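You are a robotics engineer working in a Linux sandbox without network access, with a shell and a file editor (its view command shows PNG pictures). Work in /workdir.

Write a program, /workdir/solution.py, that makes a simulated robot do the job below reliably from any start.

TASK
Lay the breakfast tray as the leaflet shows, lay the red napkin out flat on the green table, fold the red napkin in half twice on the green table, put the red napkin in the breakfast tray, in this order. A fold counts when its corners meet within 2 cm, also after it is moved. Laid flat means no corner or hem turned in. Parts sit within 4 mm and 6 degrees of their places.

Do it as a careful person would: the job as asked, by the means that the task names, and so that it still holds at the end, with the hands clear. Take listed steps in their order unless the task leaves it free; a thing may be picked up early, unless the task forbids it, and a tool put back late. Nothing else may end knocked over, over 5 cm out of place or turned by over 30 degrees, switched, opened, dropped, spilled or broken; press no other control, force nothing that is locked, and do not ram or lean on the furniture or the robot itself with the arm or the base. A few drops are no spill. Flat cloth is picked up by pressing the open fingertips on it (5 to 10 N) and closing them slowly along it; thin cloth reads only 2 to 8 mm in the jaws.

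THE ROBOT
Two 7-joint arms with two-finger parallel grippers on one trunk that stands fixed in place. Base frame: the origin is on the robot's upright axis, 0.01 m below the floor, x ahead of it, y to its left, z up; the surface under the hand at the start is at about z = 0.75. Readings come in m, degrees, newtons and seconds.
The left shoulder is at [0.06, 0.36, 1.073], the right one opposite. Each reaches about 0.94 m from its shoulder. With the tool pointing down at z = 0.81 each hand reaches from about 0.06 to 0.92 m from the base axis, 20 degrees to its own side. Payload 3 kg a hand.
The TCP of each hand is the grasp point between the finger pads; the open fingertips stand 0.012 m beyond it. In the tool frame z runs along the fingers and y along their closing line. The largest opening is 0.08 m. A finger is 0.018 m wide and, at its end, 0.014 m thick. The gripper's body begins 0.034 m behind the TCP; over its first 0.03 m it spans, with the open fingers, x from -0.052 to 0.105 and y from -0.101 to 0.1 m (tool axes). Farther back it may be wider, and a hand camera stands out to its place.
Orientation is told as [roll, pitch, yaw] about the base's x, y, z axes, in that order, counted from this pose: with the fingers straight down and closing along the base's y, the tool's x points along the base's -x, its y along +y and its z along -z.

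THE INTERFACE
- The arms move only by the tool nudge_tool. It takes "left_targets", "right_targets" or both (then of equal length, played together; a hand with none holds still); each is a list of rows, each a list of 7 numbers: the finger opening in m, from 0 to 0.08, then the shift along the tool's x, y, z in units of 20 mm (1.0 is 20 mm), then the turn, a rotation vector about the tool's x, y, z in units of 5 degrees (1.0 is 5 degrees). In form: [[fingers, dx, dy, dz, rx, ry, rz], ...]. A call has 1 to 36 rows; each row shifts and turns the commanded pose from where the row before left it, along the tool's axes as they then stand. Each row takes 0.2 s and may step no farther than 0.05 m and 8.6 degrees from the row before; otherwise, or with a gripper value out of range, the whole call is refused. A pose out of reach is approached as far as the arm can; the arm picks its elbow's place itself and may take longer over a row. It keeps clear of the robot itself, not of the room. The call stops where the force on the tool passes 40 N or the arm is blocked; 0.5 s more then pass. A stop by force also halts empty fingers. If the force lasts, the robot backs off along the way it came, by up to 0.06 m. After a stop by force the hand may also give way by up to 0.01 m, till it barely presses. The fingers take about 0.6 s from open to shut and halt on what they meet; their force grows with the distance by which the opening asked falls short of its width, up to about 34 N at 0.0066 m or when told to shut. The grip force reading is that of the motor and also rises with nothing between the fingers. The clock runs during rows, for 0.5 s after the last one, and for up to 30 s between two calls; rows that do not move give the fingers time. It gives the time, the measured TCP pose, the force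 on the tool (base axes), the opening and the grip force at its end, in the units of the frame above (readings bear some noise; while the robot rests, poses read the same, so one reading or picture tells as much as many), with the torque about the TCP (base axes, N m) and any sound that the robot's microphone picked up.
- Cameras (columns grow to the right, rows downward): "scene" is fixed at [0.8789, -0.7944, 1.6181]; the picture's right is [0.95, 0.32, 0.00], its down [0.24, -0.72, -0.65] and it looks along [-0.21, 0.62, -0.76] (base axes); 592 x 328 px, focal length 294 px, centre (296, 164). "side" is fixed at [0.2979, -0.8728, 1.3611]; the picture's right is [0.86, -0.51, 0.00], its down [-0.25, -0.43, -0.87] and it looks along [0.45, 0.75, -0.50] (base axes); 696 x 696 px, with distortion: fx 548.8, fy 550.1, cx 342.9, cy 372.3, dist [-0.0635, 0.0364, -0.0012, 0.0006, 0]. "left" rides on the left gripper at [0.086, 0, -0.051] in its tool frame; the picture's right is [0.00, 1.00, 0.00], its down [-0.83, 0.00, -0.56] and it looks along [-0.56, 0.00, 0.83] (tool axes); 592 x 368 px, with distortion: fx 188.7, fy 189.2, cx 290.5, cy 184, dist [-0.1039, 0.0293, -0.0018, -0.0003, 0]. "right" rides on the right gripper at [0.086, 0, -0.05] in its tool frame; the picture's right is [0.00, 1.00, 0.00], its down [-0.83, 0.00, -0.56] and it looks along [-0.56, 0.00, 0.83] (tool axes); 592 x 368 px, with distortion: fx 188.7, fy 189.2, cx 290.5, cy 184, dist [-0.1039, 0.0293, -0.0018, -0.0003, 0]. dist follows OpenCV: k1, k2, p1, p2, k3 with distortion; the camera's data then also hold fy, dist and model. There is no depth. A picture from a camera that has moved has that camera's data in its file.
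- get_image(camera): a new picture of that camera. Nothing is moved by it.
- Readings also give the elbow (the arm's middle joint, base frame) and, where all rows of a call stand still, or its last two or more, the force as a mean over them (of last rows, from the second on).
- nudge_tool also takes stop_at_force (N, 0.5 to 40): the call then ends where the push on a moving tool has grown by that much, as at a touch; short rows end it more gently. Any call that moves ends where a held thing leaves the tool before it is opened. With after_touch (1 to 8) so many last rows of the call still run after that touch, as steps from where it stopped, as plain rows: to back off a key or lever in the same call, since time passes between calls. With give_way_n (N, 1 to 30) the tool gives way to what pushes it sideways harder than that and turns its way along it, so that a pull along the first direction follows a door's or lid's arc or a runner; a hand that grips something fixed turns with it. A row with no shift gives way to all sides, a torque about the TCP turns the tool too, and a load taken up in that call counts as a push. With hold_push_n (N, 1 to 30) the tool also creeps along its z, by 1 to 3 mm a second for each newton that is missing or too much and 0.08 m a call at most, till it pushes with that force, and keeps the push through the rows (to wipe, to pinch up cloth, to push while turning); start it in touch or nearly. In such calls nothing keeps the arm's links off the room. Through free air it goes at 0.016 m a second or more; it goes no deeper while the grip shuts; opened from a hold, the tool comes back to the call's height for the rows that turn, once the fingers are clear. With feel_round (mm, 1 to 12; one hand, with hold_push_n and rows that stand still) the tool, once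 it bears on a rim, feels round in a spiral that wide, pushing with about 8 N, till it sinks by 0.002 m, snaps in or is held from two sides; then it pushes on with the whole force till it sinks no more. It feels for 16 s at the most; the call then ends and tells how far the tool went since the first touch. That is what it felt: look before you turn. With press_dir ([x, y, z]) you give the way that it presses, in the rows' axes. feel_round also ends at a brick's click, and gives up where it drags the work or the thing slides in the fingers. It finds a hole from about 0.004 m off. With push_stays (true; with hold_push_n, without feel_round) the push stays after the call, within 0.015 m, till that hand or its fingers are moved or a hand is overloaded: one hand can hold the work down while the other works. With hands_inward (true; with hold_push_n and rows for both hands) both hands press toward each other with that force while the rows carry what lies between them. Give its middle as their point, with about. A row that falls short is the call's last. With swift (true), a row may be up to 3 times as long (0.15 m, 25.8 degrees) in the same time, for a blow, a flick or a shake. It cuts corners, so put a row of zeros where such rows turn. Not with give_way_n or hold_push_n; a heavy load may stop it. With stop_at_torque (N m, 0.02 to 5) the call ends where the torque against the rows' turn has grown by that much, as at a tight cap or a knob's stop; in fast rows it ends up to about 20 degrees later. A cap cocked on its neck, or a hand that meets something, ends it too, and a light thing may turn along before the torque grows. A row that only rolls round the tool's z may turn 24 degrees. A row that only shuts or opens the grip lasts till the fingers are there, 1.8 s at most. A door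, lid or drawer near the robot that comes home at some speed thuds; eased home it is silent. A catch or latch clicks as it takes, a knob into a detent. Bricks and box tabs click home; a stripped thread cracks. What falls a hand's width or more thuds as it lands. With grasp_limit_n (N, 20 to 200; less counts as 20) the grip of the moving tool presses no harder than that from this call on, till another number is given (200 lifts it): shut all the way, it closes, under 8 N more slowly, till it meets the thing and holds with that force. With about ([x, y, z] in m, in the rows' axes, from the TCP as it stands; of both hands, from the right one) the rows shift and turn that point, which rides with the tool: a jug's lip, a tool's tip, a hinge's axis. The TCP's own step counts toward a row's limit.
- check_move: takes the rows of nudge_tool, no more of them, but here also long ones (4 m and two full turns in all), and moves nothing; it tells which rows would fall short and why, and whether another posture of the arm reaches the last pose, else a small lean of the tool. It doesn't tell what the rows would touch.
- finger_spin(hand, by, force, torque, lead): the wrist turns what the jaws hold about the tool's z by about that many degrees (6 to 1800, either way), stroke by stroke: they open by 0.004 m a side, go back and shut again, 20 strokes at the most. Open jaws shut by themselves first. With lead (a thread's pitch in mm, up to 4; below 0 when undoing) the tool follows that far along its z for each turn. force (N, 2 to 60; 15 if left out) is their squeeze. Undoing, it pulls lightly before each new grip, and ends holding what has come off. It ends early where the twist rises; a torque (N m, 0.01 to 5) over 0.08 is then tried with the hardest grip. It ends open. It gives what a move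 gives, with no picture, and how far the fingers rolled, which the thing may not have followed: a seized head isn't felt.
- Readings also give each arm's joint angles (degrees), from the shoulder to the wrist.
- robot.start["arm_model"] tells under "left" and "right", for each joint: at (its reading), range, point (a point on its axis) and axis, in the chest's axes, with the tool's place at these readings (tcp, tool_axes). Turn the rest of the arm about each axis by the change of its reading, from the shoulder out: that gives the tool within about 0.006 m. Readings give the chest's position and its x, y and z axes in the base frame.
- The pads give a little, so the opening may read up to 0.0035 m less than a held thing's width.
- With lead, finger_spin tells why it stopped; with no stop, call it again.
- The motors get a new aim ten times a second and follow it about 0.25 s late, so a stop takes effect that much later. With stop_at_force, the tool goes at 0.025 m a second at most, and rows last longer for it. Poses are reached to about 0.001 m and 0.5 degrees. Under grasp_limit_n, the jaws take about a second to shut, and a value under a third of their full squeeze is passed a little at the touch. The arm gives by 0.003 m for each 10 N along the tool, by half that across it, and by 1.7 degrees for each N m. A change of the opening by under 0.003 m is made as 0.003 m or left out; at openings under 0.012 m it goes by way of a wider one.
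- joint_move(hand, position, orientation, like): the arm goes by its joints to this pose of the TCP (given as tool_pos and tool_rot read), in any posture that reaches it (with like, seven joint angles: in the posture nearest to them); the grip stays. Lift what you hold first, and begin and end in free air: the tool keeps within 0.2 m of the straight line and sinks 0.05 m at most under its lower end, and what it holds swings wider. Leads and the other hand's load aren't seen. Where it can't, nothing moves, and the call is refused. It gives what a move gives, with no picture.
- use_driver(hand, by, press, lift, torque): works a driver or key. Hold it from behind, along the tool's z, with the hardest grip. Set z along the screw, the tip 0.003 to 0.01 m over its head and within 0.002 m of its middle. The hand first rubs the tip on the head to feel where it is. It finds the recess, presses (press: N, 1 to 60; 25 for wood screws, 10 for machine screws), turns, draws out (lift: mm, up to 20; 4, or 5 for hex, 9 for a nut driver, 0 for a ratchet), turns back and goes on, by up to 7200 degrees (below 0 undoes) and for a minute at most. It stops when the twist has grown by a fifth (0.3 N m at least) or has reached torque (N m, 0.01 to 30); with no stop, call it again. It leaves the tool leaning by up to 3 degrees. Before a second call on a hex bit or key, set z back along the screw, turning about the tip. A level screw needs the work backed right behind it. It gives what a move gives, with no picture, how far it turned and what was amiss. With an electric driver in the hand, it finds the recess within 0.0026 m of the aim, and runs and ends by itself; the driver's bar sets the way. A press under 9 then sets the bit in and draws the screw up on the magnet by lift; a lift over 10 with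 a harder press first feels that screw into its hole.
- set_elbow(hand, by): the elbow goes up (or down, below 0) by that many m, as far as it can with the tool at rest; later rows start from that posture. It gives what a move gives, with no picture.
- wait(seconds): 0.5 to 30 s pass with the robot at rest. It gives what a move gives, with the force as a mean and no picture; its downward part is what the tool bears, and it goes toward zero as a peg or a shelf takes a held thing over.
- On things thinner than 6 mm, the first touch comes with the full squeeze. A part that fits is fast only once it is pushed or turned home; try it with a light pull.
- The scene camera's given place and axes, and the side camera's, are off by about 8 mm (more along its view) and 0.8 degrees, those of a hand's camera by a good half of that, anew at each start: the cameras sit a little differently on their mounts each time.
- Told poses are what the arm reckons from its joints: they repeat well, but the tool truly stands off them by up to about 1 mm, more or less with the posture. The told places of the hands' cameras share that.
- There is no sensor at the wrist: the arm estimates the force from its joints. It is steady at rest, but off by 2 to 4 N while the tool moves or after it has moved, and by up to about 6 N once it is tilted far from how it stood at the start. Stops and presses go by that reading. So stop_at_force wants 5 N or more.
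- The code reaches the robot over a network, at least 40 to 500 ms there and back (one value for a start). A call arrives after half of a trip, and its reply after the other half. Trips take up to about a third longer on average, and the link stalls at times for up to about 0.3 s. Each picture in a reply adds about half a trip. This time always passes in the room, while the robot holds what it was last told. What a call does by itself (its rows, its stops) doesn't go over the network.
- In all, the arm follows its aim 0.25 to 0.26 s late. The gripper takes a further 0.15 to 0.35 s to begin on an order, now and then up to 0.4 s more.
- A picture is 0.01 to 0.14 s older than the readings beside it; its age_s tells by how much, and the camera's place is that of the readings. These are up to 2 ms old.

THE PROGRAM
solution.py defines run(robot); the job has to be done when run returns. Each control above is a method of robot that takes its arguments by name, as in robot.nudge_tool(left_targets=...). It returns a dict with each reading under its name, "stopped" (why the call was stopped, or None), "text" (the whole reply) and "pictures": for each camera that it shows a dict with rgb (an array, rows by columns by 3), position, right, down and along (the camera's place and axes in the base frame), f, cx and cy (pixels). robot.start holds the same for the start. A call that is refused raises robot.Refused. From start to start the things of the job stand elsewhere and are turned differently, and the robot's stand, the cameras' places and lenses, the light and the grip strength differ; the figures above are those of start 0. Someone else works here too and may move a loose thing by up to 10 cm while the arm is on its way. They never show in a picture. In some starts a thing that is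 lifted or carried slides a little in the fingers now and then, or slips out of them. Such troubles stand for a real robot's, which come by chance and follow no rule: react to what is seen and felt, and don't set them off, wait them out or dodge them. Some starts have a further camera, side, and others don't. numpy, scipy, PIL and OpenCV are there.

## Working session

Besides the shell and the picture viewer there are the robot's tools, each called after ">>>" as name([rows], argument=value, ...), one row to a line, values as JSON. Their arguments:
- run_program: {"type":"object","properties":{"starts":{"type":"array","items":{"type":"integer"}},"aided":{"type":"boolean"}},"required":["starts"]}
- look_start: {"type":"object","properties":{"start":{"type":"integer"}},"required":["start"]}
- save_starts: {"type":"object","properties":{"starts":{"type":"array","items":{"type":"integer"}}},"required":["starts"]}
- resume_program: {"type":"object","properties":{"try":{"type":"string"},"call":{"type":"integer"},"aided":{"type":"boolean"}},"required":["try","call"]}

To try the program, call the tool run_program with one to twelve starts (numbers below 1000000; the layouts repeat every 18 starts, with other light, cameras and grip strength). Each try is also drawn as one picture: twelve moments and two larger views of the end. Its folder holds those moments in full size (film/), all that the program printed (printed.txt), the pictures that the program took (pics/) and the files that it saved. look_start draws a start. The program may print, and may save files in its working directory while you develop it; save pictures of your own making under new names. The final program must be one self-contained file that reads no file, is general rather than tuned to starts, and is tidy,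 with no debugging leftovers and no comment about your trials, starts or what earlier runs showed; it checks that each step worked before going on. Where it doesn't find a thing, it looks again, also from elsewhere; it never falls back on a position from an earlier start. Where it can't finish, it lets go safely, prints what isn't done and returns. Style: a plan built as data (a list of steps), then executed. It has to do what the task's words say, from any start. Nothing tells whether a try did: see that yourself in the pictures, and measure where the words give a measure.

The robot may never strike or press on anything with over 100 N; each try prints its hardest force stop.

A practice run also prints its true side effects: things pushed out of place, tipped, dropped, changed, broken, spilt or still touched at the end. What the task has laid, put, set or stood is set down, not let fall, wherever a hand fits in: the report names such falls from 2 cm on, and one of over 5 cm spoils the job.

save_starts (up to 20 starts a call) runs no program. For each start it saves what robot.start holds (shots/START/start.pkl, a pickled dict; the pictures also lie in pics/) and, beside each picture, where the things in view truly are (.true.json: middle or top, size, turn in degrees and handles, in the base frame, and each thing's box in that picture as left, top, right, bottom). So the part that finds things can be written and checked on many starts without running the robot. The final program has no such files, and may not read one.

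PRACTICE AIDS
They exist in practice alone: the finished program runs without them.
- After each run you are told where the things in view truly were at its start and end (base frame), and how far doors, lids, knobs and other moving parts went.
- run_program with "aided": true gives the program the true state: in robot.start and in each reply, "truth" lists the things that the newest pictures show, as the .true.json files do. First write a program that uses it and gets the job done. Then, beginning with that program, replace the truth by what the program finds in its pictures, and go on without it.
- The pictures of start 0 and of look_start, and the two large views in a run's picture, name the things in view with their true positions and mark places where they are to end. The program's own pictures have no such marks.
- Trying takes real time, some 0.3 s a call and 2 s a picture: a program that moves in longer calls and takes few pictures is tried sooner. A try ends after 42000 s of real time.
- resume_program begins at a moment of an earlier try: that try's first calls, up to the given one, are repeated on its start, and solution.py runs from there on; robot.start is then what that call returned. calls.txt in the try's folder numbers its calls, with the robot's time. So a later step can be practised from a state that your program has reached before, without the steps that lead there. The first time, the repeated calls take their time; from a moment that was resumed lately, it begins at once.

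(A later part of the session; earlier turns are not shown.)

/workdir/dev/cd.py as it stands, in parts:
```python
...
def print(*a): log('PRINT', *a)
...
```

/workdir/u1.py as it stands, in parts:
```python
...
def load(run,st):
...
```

```bash
cd /workdir && wc -l src/* && cat src/92_fold.py
```

```text
   135 src/10_base.py
   134 src/20_shapes.py
   179 src/30_view.py
   179 src/40_world.py
   204 src/50_arms.py
   193 src/60_bench.py
   336 src/70_parts.py
   171 src/80_cloth.py
   271 src/85_lift.py
   308 src/90_napkin.py
   223 src/92_fold.py
    79 src/93_tray.py
    63 src/95_plan.py
  2475 total
# ---------------------------------------------------------------- folding the napkin

# The napkin is folded away from the robot, by an end that hangs over the table's near edge.
# A fold has a width and the least that the jaws read on its layers. Each hand takes a loose corner or a crease,
# with an allowance, ahead and to the left, for what the cloth will creep back. When it is made, each side may be
# too long by its slack, and the top layer's corner may lie back by the step.
Fold = namedtuple("Fold", "width reads loose allowance slack step")
FIRST_FOLD = Fold(NAPKIN, 0.001, np.array([1, 1]), {"left": [0.004, 0, 0], "right": [0.004, 0, 0]},
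                  [0.008, 0.014, 0.008, 0.012], 0.0125)
SECOND_FOLD = Fold(NAPKIN / 2, 0.00195, np.array([1, 0]), {"left": [0.0015, 0.003, 0], "right": [-0.002, 0.003, 0]},
                   [0.0085, 0.011, 0.0125, 0.012], 0.0165)
CORNER_INSET, LOOSE_GAP = 0.02, 0.016
# The bites to try in turn: how far the end hangs over, how much farther in a loose corner is taken,
# and the most that the jaws may read.
Bite = namedtuple("Bite", "overhang inward reads")
BITES = [Bite(0.021, 0.0, 0.0029), Bite(0.015, 0.01, 0.0029), Bite(0.021, 0.018, 0.0029), Bite(0.026, 0.01, 0.016)]
# The lower fingertip scoops the hanging end up while the fingers shut. Each line tells where that tip is,
# ahead of the table's edge and above it, how far the fingers tilt ahead, their opening, and the rows to get there.
SCOOP = np.array([[-0.030, 0.020, 35, OPEN, 5],
                  [-0.028, -0.016, 35, OPEN, 5],
                  [-0.004, -0.028, 35, OPEN, 7],
                  [-0.010, -0.014, 35, OPEN, 3],
                  [-0.008, 0.004, 40, OPEN, 4],
                  [-0.008, 0.006, 35, 0.03, 10],
                  [-0.002, 0.014, 30, 0.014, 6],
                  [0.008, 0.022, 25, 0.0, 6]])
# Joint angles like those from which an arm scoops: close to its shoulder, and farther off.
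TUCKED_IN, SPREAD_WIDE = [10, 10, 20, 155, -60, 40], [-45, 50, 85, 150, -95, 65]
# A point on the upper front edge of the robot's own platform.
PLATFORM_EDGE = np.array([0.165, 0, 0.744])
PALM_EDGES = box((-0.019, 0.019), (-0.104, 0.104), (-0.09, -0.034), 0.008)


def napkin_frame(bench, sheet, length, width, tolerance):
    """The frame under the middle of a napkin that ought to have this size, and its quadrangle."""
    quadrangle = sheet.quadrangle(bench.facing)
    if max(quadrangle.stray, *abs(quadrangle.sides - [length, width] * 2)) > tolerance:
        raise Undone("the napkin has lost its shape")
    corners = quadrangle.corners
    bench.napkin, bench.facing = at_height(corners.mean(axis=0), bench.top), bearing([1, -1, -1, 1] @ corners)
    return level_frame(bench.napkin, bench.facing), quadrangle


def folding_place(bench, fold):
    """A frame on the table's near edge, as squarely before the robot as the things on the table allow."""
    def cost(edge):
        cloth = placed(edge, box((0.02, NAPKIN), (-fold.width / 2, fold.width / 2), (0, 0), 0.02))
        hands = [edge @ tool_frame(pose([ahead, side * (fold.width / 2 - CORNER_INSET), 0.024], -90 * side))
                 for ahead, side in product((0.25, 0.28, 0.31), (1, -1))]
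        lacking = [0.045 - bench.chart.read(off_things, cloth).min(),
                   0.015 - min(bench.clearance(placed(tool, HAND_BODY), 2) for tool in hands)]
        return abs(placed(edge, [0.1, 0, 0])[1]) + 20 * np.maximum(lacking, 0).sum()

    off_things = bench.chart.distance_to(bench.fixed > 0)
    return min((bench.table @ level_frame([-bench.table_half[0], along, 0]) for along in np.arange(-0.3, 0.3, 0.005)),
               key=cost)


def bring_to_edge(bench, fold, overhang, insets):
    """Slide the napkin till one end hangs over the table's edge; gives where to take that end, and the far corners.

    The end is measured while it still lies on the table, and later known by the far corners.
    """
    edge, lengths = folding_place(bench, fold), None
    roomy = folding_place(bench, FIRST_FOLD) @ level_frame([NAPKIN / 2 + 0.04, 0, 0])
    for _ in range(8):
        sheet = look_at_napkin(bench)
        middle, (corners, _, tips, *_) = napkin_frame(bench, sheet, NAPKIN - overhang / 2, fold.width, 0.032)
        far, turn = corners[[0, 3]], bearing((inverse(middle) @ edge)[:, 0])
        if bench.within_edges(corners).min() > 0.008:
            near = tips[1:3] + (insets[:, None] - 0.003) * unit(tips[2:0:-1] - tips[1:3])
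            lengths = (sheet.edge[cdist(near, sheet.edge).argmin(axis=1)] - far) @ middle[:3, :3]
        motions = [roomy @ level_frame([abs(left) / 1000, 0, 0], -left) @ inverse(middle)
                   for left in np.array([0, 0.45, 0.7, 1]) * turn if abs(turn - left) < 55]
        if lengths is not None and abs(turn) < 25:
            near = far + lengths @ middle[:3, :3].T
            if abs(placed(inverse(edge), near)[:, 0] + overhang).max() < 0.005:
                return near, far
            end = level_frame(at_height(near.mean(axis=0), bench.top), bearing(near[0] - near[1]) - 90)
            motions.insert(0, edge @ level_frame([-overhang - 0.002, 0, 0]) @ inverse(end))
        if not any(slide_on_table(bench, sheet, motion) for motion in motions):
            break
    shake_out(bench, look_at_napkin(bench))
    raise Undone("the napkin can't be slid to the table's edge")


class Flip:
    """The way of one hand that takes a corner at the table's edge and turns it over onto a far one.

    Its camera is on the outer side. Far from its shoulder, the fingers tilt ahead.
    """

    def __init__(self, arms, hand, edge, fold, near, far, inset, lean):
        self.arms, self.hand, self.side, self.far, self.lean = arms, hand, SIDE[hand], far, lean
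        ahead, along, _ = placed(inverse(edge), near)
        self.to_corner = np.array([-ahead, self.side * (inset - 0.002), 0]) - fold.allowance[hand]
        self.site = edge @ level_frame([0, along, 0])

    def fingers_at(self, tip, tilt, gap=0.0):
        """The pose in which the fingers tilt ahead and the lower one ends at this offset from the site."""
        tip, ahead = placed(self.site, tip), self.site[:3, 0]
        tilt = max(tilt, np.interp(norm(self.arms.outward(self.hand, tip)), (0.78, 0.88), (0, 24)))
        p = tipped(pose(tip, bearing(ahead) - 90 * self.side, self.lean), ahead, tilt)
        return np.r_[placed(tool_frame(p), [0, self.side * gap / 2, -FINGERTIP]), p[3:]]

    def scooping(self, ahead, above, tilt, gap):
        """The pose for a moment of the scoop: less tilted to clear the platform, less deep to clear the table."""
        for tilt in np.arange(tilt, 0, -0.5):
            p = self.fingers_at([ahead, 0, max(above, 0.006 - gap * np.sin(np.radians(tilt)))], tilt, gap)
            beyond, _, over = (placed(tool_frame(p), PALM_EDGES) - PLATFORM_EDGE).T
            if (over + 2.5 * np.maximum(beyond, 0)).min() > 0:
                break
        return p

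    def carrying(self, share):
        """The pose after this share of an arc that is flat enough to leave the lower half where it lies."""
        start = np.array([SCOOP[-1, 0], 0, SCOOP[-1, 1]])
        end = at_height(placed(inverse(self.site), self.far) - self.to_corner, 0.012)
        tip = start + (end - start) * (0.6 * share + 0.2 * (1 - np.cos(np.pi * share)))
        rise = 0.133 * (0.6 * (1 - abs(2 * share - 1)) + 0.4 * np.sin(np.pi * share))
        return self.fingers_at(tip + rise * UP, np.interp(share, (0, 0.35), (SCOOP[-1, 2], 0)))

    def parting(self):
        """Going on to this pose, the opened fingers lay the corner down, while the palm stays back."""
        tip = placed(inverse(self.site) @ tool_frame(self.carrying(1)), FINGERTIP * UP)
        return self.fingers_at(tip + [0.035, 0, 0.004], 18, LOOSE_GAP)


def plan_flips(bench, fold, bite):
    """A flip for each hand. Close to its shoulder a hand leans inward, as far as the other one leaves room."""
    arms, edge, insets = bench.arms, folding_place(bench, fold), CORNER_INSET + bite.inward * fold.loose
    near, far = bring_to_edge(bench, fold, bite.overhang, insets)
    leans = np.interp([norm(arms.outward(hand, point)) for hand, point in zip(HANDS, near)], (0.24, 0.4), (30, 0))
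    leans -= max(leans.sum() - np.degrees((norm(near[0] - near[1]) - 0.135) / 0.265), 0) / 2
    return {hand: Flip(arms, hand, edge, fold, *details) for hand, *details in zip(HANDS, near, far, insets, leans)}


def scoop(arms, flips, lines):
    for start, end in zip(lines, lines[1:]):
        moments = np.linspace(start[:4], end[:4], int(end[4]) + 1)[1:]
        arms.glide({hand: [flip.scooping(*moment) for moment in moments] for hand, flip in flips.items()}, end[3])


def take_by_end(bench, fold):
    """Take the napkin's near end by its two faces where it hangs over the table's edge; gives the flips."""
    arms = bench.arms
    for bite in BITES:
        flips = plan_flips(bench, fold, bite)
        above = {hand: [flip.fingers_at([0.06, 0.02 * flip.side, 0.13], 15, OPEN)] for hand, flip in flips.items()}
        arms.move(above)
        for hand, flip in flips.items():
            stretch = norm(arms.outward(hand, flip.site[:, 3]))
            arms.swing(hand, arms.aim[hand], SPREAD_WIDE if stretch > 0.35 else TUCKED_IN)
        arms.move({hand: [flip.scooping(*SCOOP[0, :4])] for hand, flip in flips.items()}, 0.12)
        scoop(arms, flips, SCOOP)
        if all(fold.reads < arms.opening(hand) < bite.reads for hand in HANDS):
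            return flips
        scoop(arms, flips, SCOOP[[-1, 5, 4, 0]])
        arms.move(above)
    shake_out(bench, look_at_napkin(bench))
    raise Undone("the fingers did not catch the hem neatly")


def fold_napkin(bench, fold):
    """Take the near corners and lay them on the far ones, which are looked at once more on the way."""
    def carry(shares):
        arms.move({hand: [flip.carrying(share) for share in shares] for hand, flip in flips.items()}, 0.08)

    arms, flips = bench.arms, take_by_end(bench, fold)
    carry(np.linspace(0, 0.75, 12)[1:])
    for flip, corner in product(flips.values(), Sheet(bench, [arms.look(hand) for hand in HANDS]).corners):
        if corner.squareness > SQUARE_ENOUGH and norm(corner.point - flip.far) < 0.03:
            flip.far = corner.point
    carry(np.linspace(0.75, 1, 5)[1:])
    held = all(arms.opening(hand) > fold.reads for hand in HANDS)
    arms.jaws(dict.fromkeys(HANDS, LOOSE_GAP), 5, slides={hand: side * LOOSE_GAP / 2 for hand, side in SIDE.items()})
    arms.move({hand: [flip.parting()] for hand, flip in flips.items()}, 0.04)
    bench.napkin, bench.facing = bench.napkin + NAPKIN / 4 * bench.table[:3, 0], bench.facing - 90
    if not held:
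        raise Undone("the napkin slipped from the fingers")


def smooth_corners(bench, sheet, fold):
    """Stroke the loose corners outward, just clear of the cloth, and press them flat."""
    def stroke(*stations):
        arms.follow({hand: [p + np.r_[ahead * outward[hand] + above * UP, 0, 0, 0] for ahead, above in stations]
                     for hand, p in pressed.items()}, 0.04)

    arms, front = bench.arms, bench.facing + 90
    outward = {hand: heading(front + 45 * SIDE[hand]) for hand in HANDS[:sum(fold.loose)]}
    starts = {hand: at_height(corner - 0.075 * outward[hand], bench.top + FINGERTIP)
              for hand, corner in zip(outward, sheet.quadrangle(front).corners[::3])}
    press = Lift(bench, {hand: Pinch(bench.reaching(hand, start, front - 90 * SIDE[hand]), 0.0)
                         for hand, start in starts.items()}, 0)
    press.get_ready(ELBOW_OUT)
    press.approach()
    press.bear_down()
    pressed = {hand: arms.measured(hand) for hand in starts}
    press.rise(0.01)
    arms.aim.update({hand: arms.measured(hand) for hand in starts})
    stroke((0.015, 0.004), (0.08, 0.004), (0.08, 0.015), (0.054, 0.015), (0.054, 0.002))
    press.bear_down()
    press.rise()


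def judge_fold(bench, sheet, fold, hands=HANDS):
    """Where corners do not meet, the outline is larger than half of what it was, or a close look shows a step."""
    front = bench.facing + 90
    corners, sides, _, stray, bluntness = sheet.quadrangle(front)
    excess = sides - [NAPKIN / 2, fold.width] * 2
    if max(*excess - fold.slack, *-0.018 - excess, stray - 0.0075, *bluntness[::3] * fold.loose - 0.0095) > 0:
        raise Undone("the fold is askew")
    for hand, side, corner in zip(hands[:sum(fold.loose)], SIDE.values(), corners[::3]):
        yaw = front - 90 * side
        bench.send(hand, bench.reaching(hand, corner + 0.07 * heading(yaw) + 0.045 * UP, yaw))
        if step_at(bench.arms.look(hand), level_frame(corner, front + 135 + 45 * side)) > fold.step:
            raise Undone("the corners do not meet")


def check_fold(bench, fold):
    smooth_corners(bench, look_at_napkin(bench), fold)
    judge_fold(bench, look_at_napkin(bench), fold)
```

```bash
cd /workdir && cat src/95_plan.py; grep -n "def is_flat" -A42 solution.py; grep -n "def spread_napkin" -A62 solution.py
```

```text
# ---------------------------------------------------------------- the plan

Step = namedtuple("Step", "name action arguments attempts")

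PLAN = [
    Step("find the table and the tray", Bench.get_bearings, (), 3),
    Step("stand the juice glass in the tray", lay_part, (GLASS, 0), 10),
    Step("stand the egg cup in the tray", lay_part, (CUP, 1), 10),
    Step("stand the honey jar in the tray", lay_part, (JAR, 2), 10),
    Step("stand the salt shaker in the tray", lay_part, (SHAKER, 3), 10),
    Step("set the egg in its cup", lay_part, (EGG, CUP), 10),
    Step("chart the cleared table", Bench.survey, (STANDPOINTS[0],), 3),
    Step("lay the napkin out flat", spread_napkin, (), 100),
    Step("fold the napkin in half", fold_napkin, (FIRST_FOLD,), 30),
    Step("check the first fold", check_fold, (FIRST_FOLD,), 30),
    Step("fold the napkin in half again", fold_napkin, (SECOND_FOLD,), 40),
    Step("check the second fold", check_fold, (SECOND_FOLD,), 30),
    Step("put the napkin in the tray", put_napkin_in_tray, (), 20),
]
PATIENCE = 14000


def free_hands(bench):
    """Set down whatever the hands still hold, open them and raise them clear."""
    arms = bench.arms
    if bench.table is None:
        return
    arms.rest(1.0)
    holding = [hand for hand in HANDS if arms.gap[hand] == 0 and arms.opening(hand) > 0.001]
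    if holding and bench.napkin is not None:
        middle = np.mean([arms.aim[hand][:3] for hand in holding], axis=0)
        if middle[2] > bench.top + OVER_THINGS:
            shift = np.r_[(bench.napkin - middle)[:2], 0, 0, 0, 0]
            arms.follow({hand: [arms.aim[hand] + shift] for hand in holding}, 0.1)
    if holding:
        arms.follow({hand: [at_height(arms.aim[hand], min(arms.aim[hand][2], bench.top + 0.04))] for hand in holding},
                    0.025, stop_at_force=8)
    shut = [hand for hand in HANDS if arms.gap[hand] <= LOOSE_GAP]
    if shut:
        arms.jaws({hand: min(arms.opening(hand) + 0.025, OPEN) for hand in shut}, 3)
    arms.follow({hand: [bench.aloft(hand, arms.aim[hand], OVER_THINGS)] for hand in HANDS}, 0.1)


def run(robot):
    bench = Bench(robot)
    attempts, current = [0] * len(PLAN), 0
    while current < len(PLAN) and attempts[current] < PLAN[current].attempts and bench.arms.state["time_s"] < PATIENCE:
        step = PLAN[current]
        attempts[current] += 1
        try:
            step.action(bench, *step.arguments)
            current += 1
        except (Setback, robot.Refused) as trouble:
            print(f"{step.name}: {trouble}")
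            free_hands(bench)
            if isinstance(trouble, Blocked) and bench.heights is not None:
                bench.untangle()
            if isinstance(trouble, Undone):
                current = [step.action for step in PLAN].index(spread_napkin)
    if bench.table is not None:
        bench.arms.follow({hand: bench.route(hand, bench.parked(hand), OVER_THINGS) for hand in HANDS}, 0.24)
    for step in PLAN[current:]:
        print("not done:", step.name)
1473:def is_flat(sheet, leeway=0.003):
1474-    """Whether the napkin lies at its full size, with straight hems and no corner turned in.
1475-
1476-    A corner that curls up still covers its place in a slanting view, and looks less blunt than it is.
1477-    """
1478-    corners, sides, _, stray, bluntness = sheet.quadrangle(0)
1479-    spans = (sides[:2] + sides[2:]) / 2
1480-    curls_up = sheet.chart.read(sheet.chart.count["red"], corners + 0.006 * unit(sheet.middle - corners)) > 0
1481-    flaws = [NAPKIN - 0.002 - spans.mean(), NAPKIN - 0.005 - spans.min(), stray - 0.009,
1482-             *bluntness - np.where(curls_up, 0.008, 0.0105)]
1483-    return max(flaws) < leeway
1484-
1485-
1486-def step_at(view, corner):
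1487-    """How far the top layer lies back from the tip of a folded corner; x and y of that frame run along the hems.
1488-
1489-    The top layer is the smooth patch within the fine lines that its hems draw on the layers below.
1490-    """
1491-    chart = Chart([view], corner @ level_frame([0.02, 0.02, 0.004]), (0.034, 0.034), 0.0005)
1492-    cloth = ndimage.binary_fill_holes(~chart.opened(~chart.closest["red"], 0.002))
1493-    inner = chart.depth_in(cloth) > 0.015
1494-    if cloth.all() or not inner.any():
1495-        raise Setback("the napkin's corner is not in view")
1496-    shade = np.log(chart.rgb[..., 0] + 10)
1497-    shade -= cv2.GaussianBlur(shade, (0, 0), 4)
1498-    lines = np.max([np.hypot(*(cv2.filter2D(shade, -1, cv2.getGaborKernel((41, 41), 2.5, way, 9, 0.3, phase))
1499-                               for phase in (0, np.pi / 2))) for way in np.radians(range(0, 180, 15))], axis=0)
1500-    smooth = patches(chart.opened(ndimage.binary_fill_holes(cloth & (lines < 2 * np.median(lines[inner]))), 0.006))
1501-    tip = chart.points[cloth][np.argwhere(cloth).sum(axis=1).argmin()]
1502-    return norm(chart.points[smooth[0]] - tip).min() - 0.004 if smooth else np.inf
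1503-
1504-
1505-def find_napkin(bench):
1506-    for standpoints in STANDPOINTS:
1507-        views = bench.look_around(standpoints)
1508-        with suppress(Setback):
1509-            return Sheet(bench, views).middle
1510-    raise Setback("the napkin is nowhere to be seen")
1511-
1512-
1513-def look_at_napkin(bench):
1514-    """Look down from both sides on where the napkin was last; if it isn't there, find it and look again."""
1515-    arms = bench.arms
2098:def spread_napkin(bench):
2099-    """Hang the napkin from its corners, lay it down and smooth it, till it lies flat."""
2100-    bench.map_table(bench.look_around(STANDPOINTS[0]))
2101-    for _ in range(8):
2102-        sheet = smooth_out(bench)
2103-        leeway = np.interp(sum(bench.outcomes), (4, 10), (0, 0.004))
2104-        if is_flat(sheet, leeway):
2105-            bench.tried, bench.outcomes, bench.facing = [], [], bearing(bench.table[:, 0])
2106-            return
2107-        shake_out(bench, sheet)
2108-    raise Setback("the napkin does not lie flat")
2109-
2110-
2111-# ---------------------------------------------------------------- folding the napkin
2112-
2113-# The napkin is folded away from the robot, by an end that hangs over the table's near edge.
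2114-# A fold has a width and the least that the jaws read on its layers. Each hand takes a loose corner or a crease,
2115-# with an allowance, ahead and to the left, for what the cloth will creep back. When it is made, each side may be
2116-# too long by its slack, and the top layer's corner may lie back by the step.
2117-Fold = namedtuple("Fold", "width reads loose allowance slack step")
2118-FIRST_FOLD = Fold(NAPKIN, 0.001, np.array([1, 1]), {"left": [0.004, 0, 0], "right": [0.004, 0, 0]},
2119-                  [0.008, 0.014, 0.008, 0.012], 0.0125)
2120-SECOND_FOLD = Fold(NAPKIN / 2, 0.00195, np.array([1, 0]), {"left": [0.0015, 0.003, 0], "right": [-0.002, 0.003, 0]},
2121-                   [0.0085, 0.011, 0.0125, 0.012], 0.0165)
2122-CORNER_INSET, LOOSE_GAP = 0.02, 0.016
2123-# The bites to try in turn: how far the end hangs over, how much farther in a loose corner is taken,
2124-# and the most that the jaws may read.
2125-Bite = namedtuple("Bite", "overhang inward reads")
2126-BITES = [Bite(0.021, 0.0, 0.0029), Bite(0.015, 0.01, 0.0029), Bite(0.021, 0.018, 0.0029), Bite(0.026, 0.01, 0.016)]
2127-# The lower fingertip scoops the hanging end up while the fingers shut. Each line tells where that tip is,
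2128-# ahead of the table's edge and above it, how far the fingers tilt ahead, their opening, and the rows to get there.
2129-SCOOP = np.array([[-0.030, 0.020, 35, OPEN, 5],
2130-                  [-0.028, -0.016, 35, OPEN, 5],
2131-                  [-0.004, -0.028, 35, OPEN, 7],
2132-                  [-0.010, -0.014, 35, OPEN, 3],
2133-                  [-0.008, 0.004, 40, OPEN, 4],
2134-                  [-0.008, 0.006, 35, 0.03, 10],
2135-                  [-0.002, 0.014, 30, 0.014, 6],
2136-                  [0.008, 0.022, 25, 0.0, 6]])
2137-# Joint angles like those from which an arm scoops: close to its shoulder, and farther off.
2138-TUCKED_IN, SPREAD_WIDE = [10, 10, 20, 155, -60, 40], [-45, 50, 85, 150, -95, 65]
2139-# A point on the upper front edge of the robot's own platform.
2140-PLATFORM_EDGE = np.array([0.165, 0, 0.744])
2141-PALM_EDGES = box((-0.019, 0.019), (-0.104, 0.104), (-0.09, -0.034), 0.008)
2142-
2143-
2144-def napkin_frame(bench, sheet, length, width, tolerance):
2145-    """The frame under the middle of a napkin that ought to have this size, and its quadrangle."""
2146-    quadrangle = sheet.quadrangle(bench.facing)
2147-    if max(quadrangle.stray, *abs(quadrangle.sides - [length, width] * 2)) > tolerance:
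2148-        raise Undone("the napkin has lost its shape")
2149-    corners = quadrangle.corners
2150-    bench.napkin, bench.facing = at_height(corners.mean(axis=0), bench.top), bearing([1, -1, -1, 1] @ corners)
2151-    return level_frame(bench.napkin, bench.facing), quadrangle
2152-
2153-
2154-def folding_place(bench, fold):
2155-    """A frame on the table's near edge, as squarely before the robot as the things on the table allow."""
2156-    def cost(edge):
2157-        cloth = placed(edge, box((0.02, NAPKIN), (-fold.width / 2, fold.width / 2), (0, 0), 0.02))
2158-        hands = [edge @ tool_frame(pose([ahead, side * (fold.width / 2 - CORNER_INSET), 0.024], -90 * side))
2159-                 for ahead, side in product((0.25, 0.28, 0.31), (1, -1))]
2160-        lacking = [0.045 - bench.chart.read(off_things, cloth).min(),
```

```bash
cd /workdir && cat src/90_napkin.py src/93_tray.py
```

```text
# ---------------------------------------------------------------- spreading the napkin

NARROW_GAP, WIDE_GAP = 0.048, 0.066
ALMOST_OPEN = 0.85
BY_A_HEM = Drape(0.36, 0.37, 0.39, 0.04, [face_to_face(0.33, -90), side_by_side(-0.165), side_by_side(0.165)])
BY_A_DIAGONAL = Drape(0.29, 0.48, 0.32, 0.05, [])
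BY_A_CORNER = Drape(0.46, 0.2, 0.47, 0.03, [])
SHAKING_HEIGHT = 0.42


def hem_likeness(first, second):
    """How much two corners of the outline look like the ends of one hem, from 0 to 1."""
    ends = [a.squareness * (1 + 2 * np.exp(-(angle_between(a.sides, b.point - a.point).min() / 18) ** 2))
            for a, b in ((first, second), (second, first))]
    return (sum(ends) + 4 * np.exp(-((norm(first.point - second.point) - NAPKIN) / 0.13) ** 2)) / 10


def count_near(point, others):
    return sum(norm(p[:2] - point[:2]) < 0.09 for p in others)


def has_room(bench, hand, pinch):
    """Whether the hand gets to this pinch on the table or in the tray's bed, clear of other things."""
    tips = placed(tool_frame(pinch.pose), finger_points(pinch.gap))
    return (bench.room(hand, pinch.pose) > 0 and bench.within_edges(tips).min() > 0.002
            and bench.clearance(tips) > -TRAY_FLOOR - 0.004
            and norm(bench.arms.outward(hand, pinch.pose)) > LOW_RANGE[0] - 0.03)


def corner_pinches(bench, sheet, hand, corner, toward, turn):
    """The pinches of a corner after which the hand can turn that much, each with its cost, the best first.

    Narrow jaws take the top layer alone. They open wider where they close aslant to the weave or have missed.
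    """
    side = min(corner.sides, key=lambda direction: angle_between(direction, toward))
    options = []
    for askew in range(0, 360, 15):
        gap = min(NARROW_GAP + 0.006 * (count_near(corner.point, bench.tried) + (20 < askew % 90 < 70)), WIDE_GAP)
        yaw = wrapped(bearing(side) + 90 + askew, MIDDLE_YAW[hand])
        site = sheet.pinch_site(corner.point, yaw, gap) if abs(yaw + turn - MIDDLE_YAW[hand]) < 115 else None
        if site is None:
            continue
        still = np.sign((site - corner.point) @ heading(yaw + 90))
        pinch = Pinch(bench.reaching(hand, at_height(site, bench.top + FINGERTIP), yaw), gap, still)
        costs = [0.04 * (askew % 180 > 0 and corner.squareness > SQUARE_ENOUGH / 2), abs(wrapped(askew, 0, 180)) / 2000,
                 norm(site - corner.point), 2 * max(EASY_RANGE[0] - norm(bench.arms.outward(hand, site)), 0),
                 abs(yaw + turn) / 20000, abs(pinch.pose[4]) / 600, 0.02 * bench.times_tried(pinch.pose)]
        if has_room(bench, hand, pinch):
            options.append((sum(costs), pinch))
    return sorted(options, key=lambda option: option[0])


def promise(bench, pair):
    """How well a lift by these two corners should go, given what has been tried."""
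    return hem_likeness(*pair) - 0.06 * sum(count_near(corner.point, bench.tried + bench.last_held) for corner in pair)


def lanes_for_hems(bench):
    """The best lanes for laying the napkin by a hem, away from the robot and toward it."""
    facings = bearing(bench.table[:, 0]) + np.arange(-30, 21, 10)
    return [find_lanes(bench, side_by_side(0), BY_A_HEM, facings + way)[0][1] for way in (0, 180)]


def slide_on_table(bench, sheet, motion):
    """Press on the napkin with both hands and take it through this level motion; tells whether they could."""
    turn = bearing(motion[:, 0])
    for askew in (0, -15, 15, -30, 30, -45, 45):
        presses = {}
        for hand, side in SIDE.items():
            outward = side * heading(90 - turn / 2 + askew)
            for distance in np.arange(0.06, 0.15, 0.01):
                press = Pinch(pose(sheet.middle + distance * outward + FINGERTIP * UP, bearing(-outward)), 0.02, 0)
                if (sheet.chart.read(sheet.depth, press.pose[:3]) > 0.028 and has_room(bench, hand, press)
                        and has_room(bench, hand, press._replace(pose=carried(press.pose, motion)))):
                    presses[hand] = press
        if len(presses) < 2:
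            continue
        hands = Lift(bench, presses, 0)
        start = hands.place
        goal = np.r_[placed(motion, start[:3]), turn]
        if hands.fits(start, goal):
            hands.get_ready(ELBOW_OUT)
            if hands.can_pass(start, goal):
                motions = [level_frame(place[:3], place[3]) @ level_frame(-start[:3])
                           for place in np.linspace(start, goal, 8)[1:]]
                hands.press_and_slide(dict.fromkeys(HANDS, motions))
                bench.napkin, bench.facing = placed(motion, sheet.middle), bench.facing + turn
                for poses in bench.tried, bench.last_held:
                    poses[:] = [carried(p, motion) for p in poses]
                return True
    return False


def turn_on_table(bench, sheet, turn):
    """Turn the napkin, on the way to where it has most room; tells whether the hands could."""
    shift = np.mean(lanes_for_hems(bench), axis=0)[:2] - sheet.middle[:2]
    goal = sheet.middle + np.r_[np.clip(shift, -0.06, 0.06), 0]
    return any(slide_on_table(bench, sheet, level_frame(goal, share * turn) @ level_frame(-sheet.middle))
               for share in (1, 0.7))


def bring_hem_round(bench, sheet):
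    """Turn the napkin till its most promising hem can be lifted; gives its outline.

    The far hem is laid with the longest run, so a near one goes there, too, once it has been laid in vain.
    """
    def turn_for(pair):
        across = np.cross(pair[0].point - pair[1].point, UP)
        turn = -bearing(across * np.sign(across @ (pair[0].point - sheet.middle)))
        in_vain = sheet.openness > ALMOST_OPEN and all(count_near(corner.point, bench.last_held) for corner in pair)
        return np.clip(turn, -80, 80) if 50 < abs(turn) <= (180 if in_vain else 130) else 0

    for _ in range(2):
        best = max(combinations(sheet.corners, 2), default=None,
                   key=lambda pair: promise(bench, pair) - 0.04 * bool(turn_for(pair)))
        if not (best and hem_likeness(*best) > 0.55 and turn_for(best) and turn_on_table(bench, sheet, turn_for(best))):
            break
        sheet = look_at_napkin(bench)
    return sheet


def lifts_by_two_corners(bench, sheet, turn_over):
    """Lifts by two corners of the outline that lie about side by side, the most promising first.

    The held hem leads, unless the napkin is to be turned over. A mere bundle is not laid close to the near edge.
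    """
    pairs = [(a, b) for a, b in product(sheet.corners, repeat=2)
             if norm(a.point - b.point) > 0.2 and abs(bearing(a.point - b.point) - 90) < 60]
    away, toward = lanes_for_hems(bench)
    for left, right in sorted(pairs, key=lambda pair: -promise(bench, pair))[:8]:
        ahead = bearing(left.point - right.point) - 90
        behind_hem = (sheet.middle - left.point) @ heading(ahead)
        taut = hem_likeness(left, right) > 0.6 and abs(norm(left.point - right.point) - NAPKIN) < 0.018
        is_near = behind_hem > (0.02 if bench.within_edges(toward[:3]) > 0.12 else 0.08)
        lane = toward if is_near != turn_over else away
        turn = wrapped(lane[3], 0, 180) - ahead
        options = product(corner_pinches(bench, sheet, "left", left, right.point - left.point, turn)[:12],
                          corner_pinches(bench, sheet, "right", right, left.point - right.point, turn)[:12])
        lifts = (Lift(bench, {"left": a, "right": b}, lane[3] - turn)
                 for (_, a), (_, b) in sorted(options, key=lambda pair: pair[0][0] + pair[1][0]))
        for lift in islice((lift for lift in lifts if lift.span() > LEAST_SPAN and lift.fits(lift.place)), 2):
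            length = NAPKIN + FINGERTIP - abs((lift.place[:3] - left.point) @ heading(ahead))
            drape = BY_A_HEM._replace(length=length, run=length)
            if lift.fits(*way_up(lift, lane), *descent(lane, drape)):
                yield lift, lane, drape, taut


def way_up(lift, lane):
    return behind(lift.place, 0, 0.3), behind(lane, 0.17, SHAKING_HEIGHT)


def hang_by_two_corners(bench, lift, lane, drape, taut):
    """Lift the napkin, shake it out unless it hangs taut, and lay it down with a long run if there is room for one."""
    lift.take()
    times = {hand: count_near(pinch.pose, bench.last_held) + 1 + (bench.arms.opening(hand) > ONE_LAYER_READS)
             for hand, pinch in lift.pinches.items()}
    lift.lead(*way_up(lift, lane), speed=0.2)
    span = lift.span()
    if not taut:
        lift.shake(-0.08 * UP)
        lift.check()
        lift.stretch()
        lift.shake(-0.09 * bench.table[:3, 0])
    hanging = BY_A_DIAGONAL if lift.span() + 2 * drape.length > 2.9 * NAPKIN else drape
    for way in ways_to_lay(bench, lift.stance(), hanging, [lane[3]]):
        if lift.can_pass(*descent(*way)):
            lane, drape = way
            break
    else:
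        lift.set_apart(span)
    lift.lay(behind(lane, SPLAY, drape.height), drape._replace(run=drape.run - SPLAY), 0.15)
    lift.let_go_of_hem()
    lift.rise()
    bench.tried, bench.last_held = [], [bench.arms.aim[hand] for hand in HANDS for _ in range(times[hand])]


def hang_by_one_corner(bench, sheet):
    """Lift the napkin by one point and lay it across the table at full length: its far tip is then a corner."""
    options = []
    for hand in HANDS:
        stance = {hand: pose([0, 0, 0], MIDDLE_YAW[hand])}
        tightness, lane = find_lanes(bench, stance, BY_A_CORNER, (-105, -90, -75, 75, 90, 105))[0]
        options += [(cost - 0.02 * corner.squareness + 0.05 * tightness, hand, pinch, lane) for corner in sheet.corners
                    for cost, pinch in corner_pinches(bench, sheet, hand, corner, sheet.middle - corner.point, 0)]
    if not options:
        raise Setback("no hand can take the napkin where it lies")
    _, hand, pinch, lane = min(options, key=lambda option: option[0])
    lift = Lift(bench, {hand: pinch}, lane[3] + pinch.pose[5] - MIDDLE_YAW[hand])
    lift.get_ready(ELBOW_UP)
    lift.take()
    lift.lead(behind(lift.place, 0, 0.3), behind(lane, 0.25, 0.53), speed=0.2)
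    lift.shake(-0.1 * UP)
    lift.check()
    lift.lay(lane, BY_A_CORNER, 0.17)
    lift.push_over()
    bench.tried, bench.last_held, bench.outcomes = [], [], []


def uncover(bench, part):
    """Lift the napkin off the part and lay it back toward its own middle."""
    sheet, hidden = Sheet(bench, bench.views), at_height(bench.parts[part][:3, 3], bench.top)
    away = unit(sheet.middle - hidden)
    beside = [Corner(hidden + distance * away, [away], 0) for distance in (0.08, 0.1, 0.12)]
    bench.note_heights()
    options = [(cost + norm(spot.point - hidden), hand, pinch) for spot, hand in product(beside, HANDS)
               for cost, pinch in corner_pinches(bench, sheet, hand, spot, away, 0)]
    if options:
        _, hand, pinch = min(options, key=lambda option: option[0])
        lift = Lift(bench, {hand: pinch._replace(still=0)}, bearing(away))
        lift.get_ready(ELBOW_UP)
        lift.take()
        lift.lead(behind(lift.place, 0, 0.12), behind(lift.place, -0.08, 0.12), behind(lift.place, -0.12, 0.05),
                  speed=0.06)
        lift.push_over()


def take_off_tray(bench, sheet):
    """Pinch the napkin in its middle, well away from the tray's rim, and bring it to the open table."""
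    goal = placed(folding_place(bench, FIRST_FOLD), [NAPKIN / 2 + 0.08, 0, 0])
    way = bearing(goal - sheet.middle)
    lift = Lift(bench, {"right": Pinch(pose(sheet.middle + UP * FINGERTIP, MIDDLE_YAW["right"]), WIDE_GAP)}, way)
    lift.get_ready(ELBOW_OUT)
    lift.take()
    end = np.r_[goal[:2], 0.05, way]
    lift.lead(behind(lift.place, -0.04, 0.15), behind(end, 0.15, 0.2), end, speed=0.08)
    lift.push_over()
    bench.napkin = goal


def shake_out(bench, sheet):
    """Lift the napkin by two corners, or by one where that isn't possible or has not opened it for long.

    If it has often come out almost flat, it is turned over: a corner that curls under then curls up.
    """
    if bench.chart.read(bench.on_tray, sheet.middle):
        return take_off_tray(bench, sheet)
    bench.outcomes.append(sheet.openness > ALMOST_OPEN)
    if len(bench.outcomes) < 10 or any(bench.outcomes[-10:]):
        sheet = bring_hem_round(bench, sheet)
        turn_over = bench.outcomes[-1] and sum(bench.outcomes) % 6 == 5
        for lift, lane, drape, taut in islice(lifts_by_two_corners(bench, sheet, turn_over), 5):
            lift.get_ready(ELBOW_UP)
            if lift.can_pass(*way_up(lift, lane), *descent(lane, drape)):
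                return hang_by_two_corners(bench, lift, lane, drape, taut)
    hang_by_one_corner(bench, sheet)


def pressing(bench, hand, point, inward, stroke):
    """Shut fingertips on the cloth, as near to the point as they can stand and then go outward by the stroke."""
    for inset, yaw in product(np.arange(0, 0.11, 0.015), (90, 45, 0)):
        site = at_height(point + inset * inward, bench.top + FINGERTIP)
        end = Pinch(bench.reaching(hand, site, bearing(bench.table[:, 0]) - SIDE[hand] * yaw), 0.0, 0)
        start = end._replace(pose=carried(end.pose, level_frame(stroke * inward)))
        if has_room(bench, hand, end) and has_room(bench, hand, start):
            return start
    return None


def pull_taut(bench, ends, slack):
    """Hold one end down and stroke this much slack out toward the other, which has more room; tells if it could."""
    off_things = bench.chart.distance_to(bench.fixed > 0)
    fixed, loose = sorted(ends, key=lambda end: min(bench.within_edges(end), bench.chart.read(off_things, end),
                                                    end[0] - EASY_RANGE[0] + 0.05))
    way = unit(loose - fixed)
    holder, stroker = HANDS if way[1] < 0 else HANDS[::-1]
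    presses = {holder: pressing(bench, holder, fixed + 0.03 * way, way, 0),
               stroker: pressing(bench, stroker, loose - max(0.015, 0.03 - slack) * way, -way, slack)}
    if any(press is None for press in presses.values()):
        return False
    hands = Lift(bench, presses, 0)
    hands.get_ready(ELBOW_OUT)
    if not hands.can_pass(hands.place):
        return False
    hands.press_and_slide({holder: [np.eye(4)], stroker: [level_frame(slack * way)]})
    return True


def smooth_out(bench):
    """Pull an almost open napkin along its shorter diagonal till it lies flat and square; gives its outline."""
    pulled = np.zeros(2)
    for pulls_left in range(4, -1, -1):
        sheet = look_at_napkin(bench)
        corners, _, tips, stray, bluntness = sheet.quadrangle(0)
        ends = corners if stray < 0.012 else tips
        diagonals = norm(ends[:2] - ends[2:])
        shorter = diagonals.argmin()
        slack = (diagonals.max() if is_flat(sheet) else DIAGONAL + 0.008) - diagonals[shorter]
        helps = (sheet.openness > ALMOST_OPEN and bluntness.max() < 0.02 and 0.007 < slack < 0.06
                 and abs(diagonals[shorter] - pulled[shorter]) > 0.003)
        if not (helps and pulls_left and pull_taut(bench, ends[shorter::2], slack)):
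            break
        pulled[shorter] = diagonals[shorter]
    return sheet


def spread_napkin(bench):
    """Hang the napkin from its corners, lay it down and smooth it, till it lies flat."""
    bench.map_table(bench.look_around(STANDPOINTS[0]))
    for _ in range(8):
        sheet = smooth_out(bench)
        leeway = np.interp(sum(bench.outcomes), (4, 10), (0, 0.004))
        if is_flat(sheet, leeway):
            bench.tried, bench.outcomes, bench.facing = [], [], bearing(bench.table[:, 0])
            return
        shake_out(bench, sheet)
    raise Setback("the napkin does not lie flat")


# ---------------------------------------------------------------- putting the napkin in the tray

PACKET_REACH = 0.13
TIP_LENGTH = 0.021


def packet_frame(bench, sheet):
    """The twice folded napkin's frame: under its middle, x toward the tip in which the creases meet."""
    return napkin_frame(bench, sheet, NAPKIN / 2, NAPKIN / 2, 0.04)[0] @ level_frame([0, 0, 0], -45)


def look_down(bench, where):
    """Look straight down on this frame with the right hand's camera."""
    yaw = bearing(bench.tray[:, 0]) + 45
    bench.arms.gap["right"] = OPEN
    bench.send("right", pose(at_height(where[:3, 3], bench.top + 0.2) + 0.055 * heading(yaw), yaw, 20))
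    return [bench.arms.look("right")]


def slide_packet(bench, packet, *goals):
    """Press on the middle of the folded napkin, which holds its layers together, and slide it through these frames."""
    def comfort(hand):
        stretches = [norm(bench.arms.outward(hand, where[:3, 3])) for where in (packet, *goals)]
        return min(min(stretches) - EASY_RANGE[0], EASY_RANGE[1] - max(stretches), 0.05) - 0.03 * SIDE[hand]

    hand, turn = max(HANDS, key=comfort), bearing((goals[-1] @ inverse(packet))[:, 0])
    press = Lift(bench, {hand: Pinch(pose(packet[:3, 3] + UP * FINGERTIP, MIDDLE_YAW[hand] - turn / 2), OPEN)}, 0)
    press.get_ready(ELBOW_OUT)
    press.press_and_slide({hand: [goal @ inverse(packet) for goal in goals]})
    bench.napkin, bench.facing = goals[-1][:3, 3], bench.facing + turn


def draw_over_rim(bench, sheet, entered):
    """Take the folded napkin's tip, where all layers hang together, from both sides and draw it low into the tray."""
    way = bearing(entered[:, 0])
    edge = placed(inverse(entered), sheet.edge)
    along = edge[:, 0].max() - TIP_LENGTH
    across = edge[edge[:, 0] > along - 0.01, 1]
    site = at_height(placed(entered, [along, (across.min() + across.max()) / 2, 0]), bench.top + FINGERTIP)
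    lift = Lift(bench, {"right": Pinch(pose(site, way + 180), OPEN)}, way)
    lift.get_ready(ELBOW_OUT)
    lift.take(Lift.nip)
    end = np.r_[placed(entered, [PACKET_REACH - TIP_LENGTH - 0.005, 0, 0])[:2], TRAY_FLOOR + 0.022, way]
    left = norm((end - lift.place)[:2])
    lift.lead(behind(lift.place, 0, 0.04), behind(end, 0.8 * left, 0.065), behind(end, 0.45 * left, 0.065),
              behind(end, 0.15 * left, 0.045), end, speed=0.05)
    lift.check()
    bench.arms.jaws({"right": OPEN}, 4)
    lift.rise()


def by_the_bed(bench, inward=0.0, aside=0.0, turn=0.0):
    """A frame near the middle of the tray's bed; its x points the way that the napkin comes in."""
    return bench.tray @ level_frame([TRAY_BED[0], 0, 0], -90) @ level_frame([inward, aside, 0], turn)


def put_napkin_in_tray(bench):
    """Slide the folded napkin up to the tray, draw it in tip first and turn it square, so that no layer hangs free."""
    packet = packet_frame(bench, look_at_napkin(bench))
    bench.follow_tray(look_down(bench, by_the_bed(bench)))
    progress = (inverse(by_the_bed(bench)) @ packet)[0, 3]
    if progress < -TRAY_HALF[1] - NAPKIN / 4:
        waiting = by_the_bed(bench, -TRAY_HALF[1] - 0.04 - PACKET_REACH, -0.01)
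        slide_packet(bench, packet, waiting)
        packet = waiting
    if progress < -0.04:
        draw_over_rim(bench, Sheet(bench, look_down(bench, packet)), by_the_bed(bench, -0.01, -0.01))
    for _ in range(3):
        sheet = Sheet(bench, look_down(bench, by_the_bed(bench)), TRAY_FLOOR)
        bench.follow_tray(sheet.views)
        packet = packet_frame(bench, sheet)
        if abs(placed(inverse(by_the_bed(bench)), sheet.edge)[:, :2]).max() < TRAY_HALF[1]:
            return judge_fold(bench, sheet, SECOND_FOLD, ["right"])
        goal = by_the_bed(bench, turn=45)
        turn = bearing((goal @ inverse(packet))[:, 0])
        slide_packet(bench, packet, packet @ level_frame([0, 0, 0], 0.7 * turn), goal)
    raise Undone("the napkin does not lie within the tray")
```

```bash
cd /workdir && python3 -c "
import pickle,numpy as np
t=pickle.load(open('tables.pkl','rb'))
print(type(t))
np.set_printoptions(precision=3,suppress=True)
for k in (t if not isinstance(t,dict) else t.items()): print(k)
" | cut -c1-220 | head -80; ls runs | tail -25; ls runs | grep -E 'start(10|28|46|64|82|100|118|136)$'; ls shots | tr '\n' ' '; nproc
```

```text
<class 'dict'>
(8, (array([[ 0.996,  0.093,  0.   ,  0.649],
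       [-0.093,  0.996, -0.   , -0.123],
       [-0.   ,  0.   ,  1.   ,  0.744],
       [ 0.   ,  0.   ,  0.   ,  1.   ]]), array([0.352, 0.495]), array([[ 0.996,  0.091,  0.   ,  0.469],
       [-0.091,  0.996,  0.   , -0.432],
       [ 0.   ,  0.   ,  1.   ,  0.744],
       [ 0.   ,  0.   ,  0.   ,  1.   ]]), '030_start8'))
(10, (array([[ 1.   ,  0.026,  0.   ,  0.564],
       [-0.026,  1.   , -0.   , -0.144],
       [-0.   ,  0.   ,  1.   ,  0.738],
       [ 0.   ,  0.   ,  0.   ,  1.   ]]), array([0.353, 0.493]), array([[ 1.   ,  0.027,  0.   ,  0.404],
       [-0.027,  1.   ,  0.   , -0.463],
       [ 0.   ,  0.   ,  1.   ,  0.738],
       [ 0.   ,  0.   ,  0.   ,  1.   ]]), '032_start10'))
(14, (array([[ 1.   , -0.026,  0.   ,  0.781],
       [ 0.026,  1.   ,  0.   , -0.073],
       [ 0.   ,  0.   ,  1.   ,  0.734],
       [ 0.   ,  0.   ,  0.   ,  1.   ]]), array([0.354, 0.494]), array([[ 1.   , -0.028,  0.   ,  0.637],
       [ 0.028,  1.   ,  0.   , -0.401],
       [ 0.   ,  0.   ,  1.   ,  0.734],
       [ 0.   ,  0.   ,  0.   ,  1.   ]]), '032_start14'))
(16, (array([[ 0.996,  0.086,  0.   ,  0.61 ],
       [-0.086,  0.996, -0.   , -0.266],
       [-0.   ,  0.   ,  1.   ,  0.742],
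       [ 0.   ,  0.   ,  0.   ,  1.   ]]), array([0.355, 0.493]), array([[ 0.996,  0.087,  0.   ,  0.43 ],
       [-0.087,  0.996,  0.   , -0.574],
       [ 0.   ,  0.   ,  1.   ,  0.742],
       [ 0.   ,  0.   ,  0.   ,  1.   ]]), '032_start16'))
(4, (array([[ 0.994,  0.11 ,  0.   ,  0.744],
       [-0.11 ,  0.994, -0.   , -0.029],
       [-0.   ,  0.   ,  1.   ,  0.732],
       [ 0.   ,  0.   ,  0.   ,  1.   ]]), array([0.353, 0.493]), array([[ 0.994,  0.107,  0.   ,  0.561],
       [-0.107,  0.994,  0.   , -0.333],
       [ 0.   ,  0.   ,  1.   ,  0.732],
       [ 0.   ,  0.   ,  0.   ,  1.   ]]), '032_start4'))
(1, (array([[ 0.98 , -0.2  ,  0.   ,  0.662],
       [ 0.2  ,  0.98 ,  0.   , -0.169],
       [ 0.   ,  0.   ,  1.   ,  0.742],
       [ 0.   ,  0.   ,  0.   ,  1.   ]]), array([0.352, 0.494]), array([[ 0.979, -0.204,  0.   ,  0.578],
       [ 0.204,  0.979,  0.   , -0.517],
       [ 0.   ,  0.   ,  1.   ,  0.742],
       [ 0.   ,  0.   ,  0.   ,  1.   ]]), '034_start1'))
(11, (array([[ 0.994, -0.11 ,  0.   ,  0.73 ],
       [ 0.11 ,  0.994,  0.   , -0.086],
       [ 0.   ,  0.   ,  1.   ,  0.745],
       [ 0.   ,  0.   ,  0.   ,  1.   ]]), array([0.353, 0.492]), array([[ 0.994, -0.109,  0.   ,  0.615],
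       [ 0.109,  0.994,  0.   , -0.423],
       [ 0.   ,  0.   ,  1.   ,  0.745],
       [ 0.   ,  0.   ,  0.   ,  1.   ]]), '034_start11'))
(17, (array([[ 0.99 , -0.144,  0.   ,  0.759],
       [ 0.144,  0.99 ,  0.   ,  0.067],
       [ 0.   ,  0.   ,  1.   ,  0.746],
       [ 0.   ,  0.   ,  0.   ,  1.   ]]), array([0.352, 0.493]), array([[ 0.987, -0.159,  0.   ,  0.654],
       [ 0.159,  0.987,  0.   , -0.276],
       [ 0.   ,  0.   ,  1.   ,  0.746],
       [ 0.   ,  0.   ,  0.   ,  1.   ]]), '034_start17'))
(2, (array([[ 0.986, -0.167,  0.   ,  0.728],
       [ 0.167,  0.986,  0.   ,  0.052],
       [ 0.   ,  0.   ,  1.   ,  0.739],
       [ 0.   ,  0.   ,  0.   ,  1.   ]]), array([0.353, 0.493]), array([[ 0.986, -0.167,  0.   ,  0.633],
       [ 0.167,  0.986,  0.   , -0.292],
       [ 0.   ,  0.   ,  1.   ,  0.739],
       [ 0.   ,  0.   ,  0.   ,  1.   ]]), '034_start2'))
(3, (array([[ 0.999, -0.045,  0.   ,  0.601],
       [ 0.045,  0.999,  0.   , -0.065],
       [ 0.   ,  0.   ,  1.   ,  0.744],
       [ 0.   ,  0.   ,  0.   ,  1.   ]]), array([0.353, 0.493]), array([[ 0.999, -0.044,  0.   ,  0.464],
       [ 0.044,  0.999,  0.   , -0.395],
       [ 0.   ,  0.   ,  1.   ,  0.744],
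       [ 0.   ,  0.   ,  0.   ,  1.   ]]), '034_start3'))
(5, (array([[ 0.98 ,  0.2  ,  0.   ,  0.668],
       [-0.2  ,  0.98 , -0.   , -0.147],
       [-0.   ,  0.   ,  1.   ,  0.747],
       [ 0.   ,  0.   ,  0.   ,  1.   ]]), array([0.352, 0.494]), array([[ 0.981,  0.196,  0.   ,  0.456],
       [-0.196,  0.981,  0.   , -0.437],
       [ 0.   ,  0.   ,  1.   ,  0.747],
       [ 0.   ,  0.   ,  0.   ,  1.   ]]), '034_start5'))
(7, (array([[ 0.999, -0.038,  0.   ,  0.659],
       [ 0.038,  0.999,  0.   , -0.132],
149_start7
150_start7
151_start7
152_start7
153_start126
153_start127
153_start129
153_start131
153_start134
153_start135
153_start137
153_start139
153_start142
153_start143
154_start7
155_start144
155_start145
155_start146
155_start147
155_start148
155_start149
155_start150
155_start151
155_start152
155_start153
008_start10
031_start10
032_start10
033_start10
042_start10
051_start28
073_start46
074_start46
091_start46
092_start64
142_start100
145_start118
146_start100
0 1 10 11 12 13 14 144 145 146 147 148 149 15 150 151 152 153 16 17 18 19 2 3 4 5 6 7 8 9 2Exception ignored on flushing sys.stdout:
BrokenPipeError: [Errno 32] Broken pipe
```

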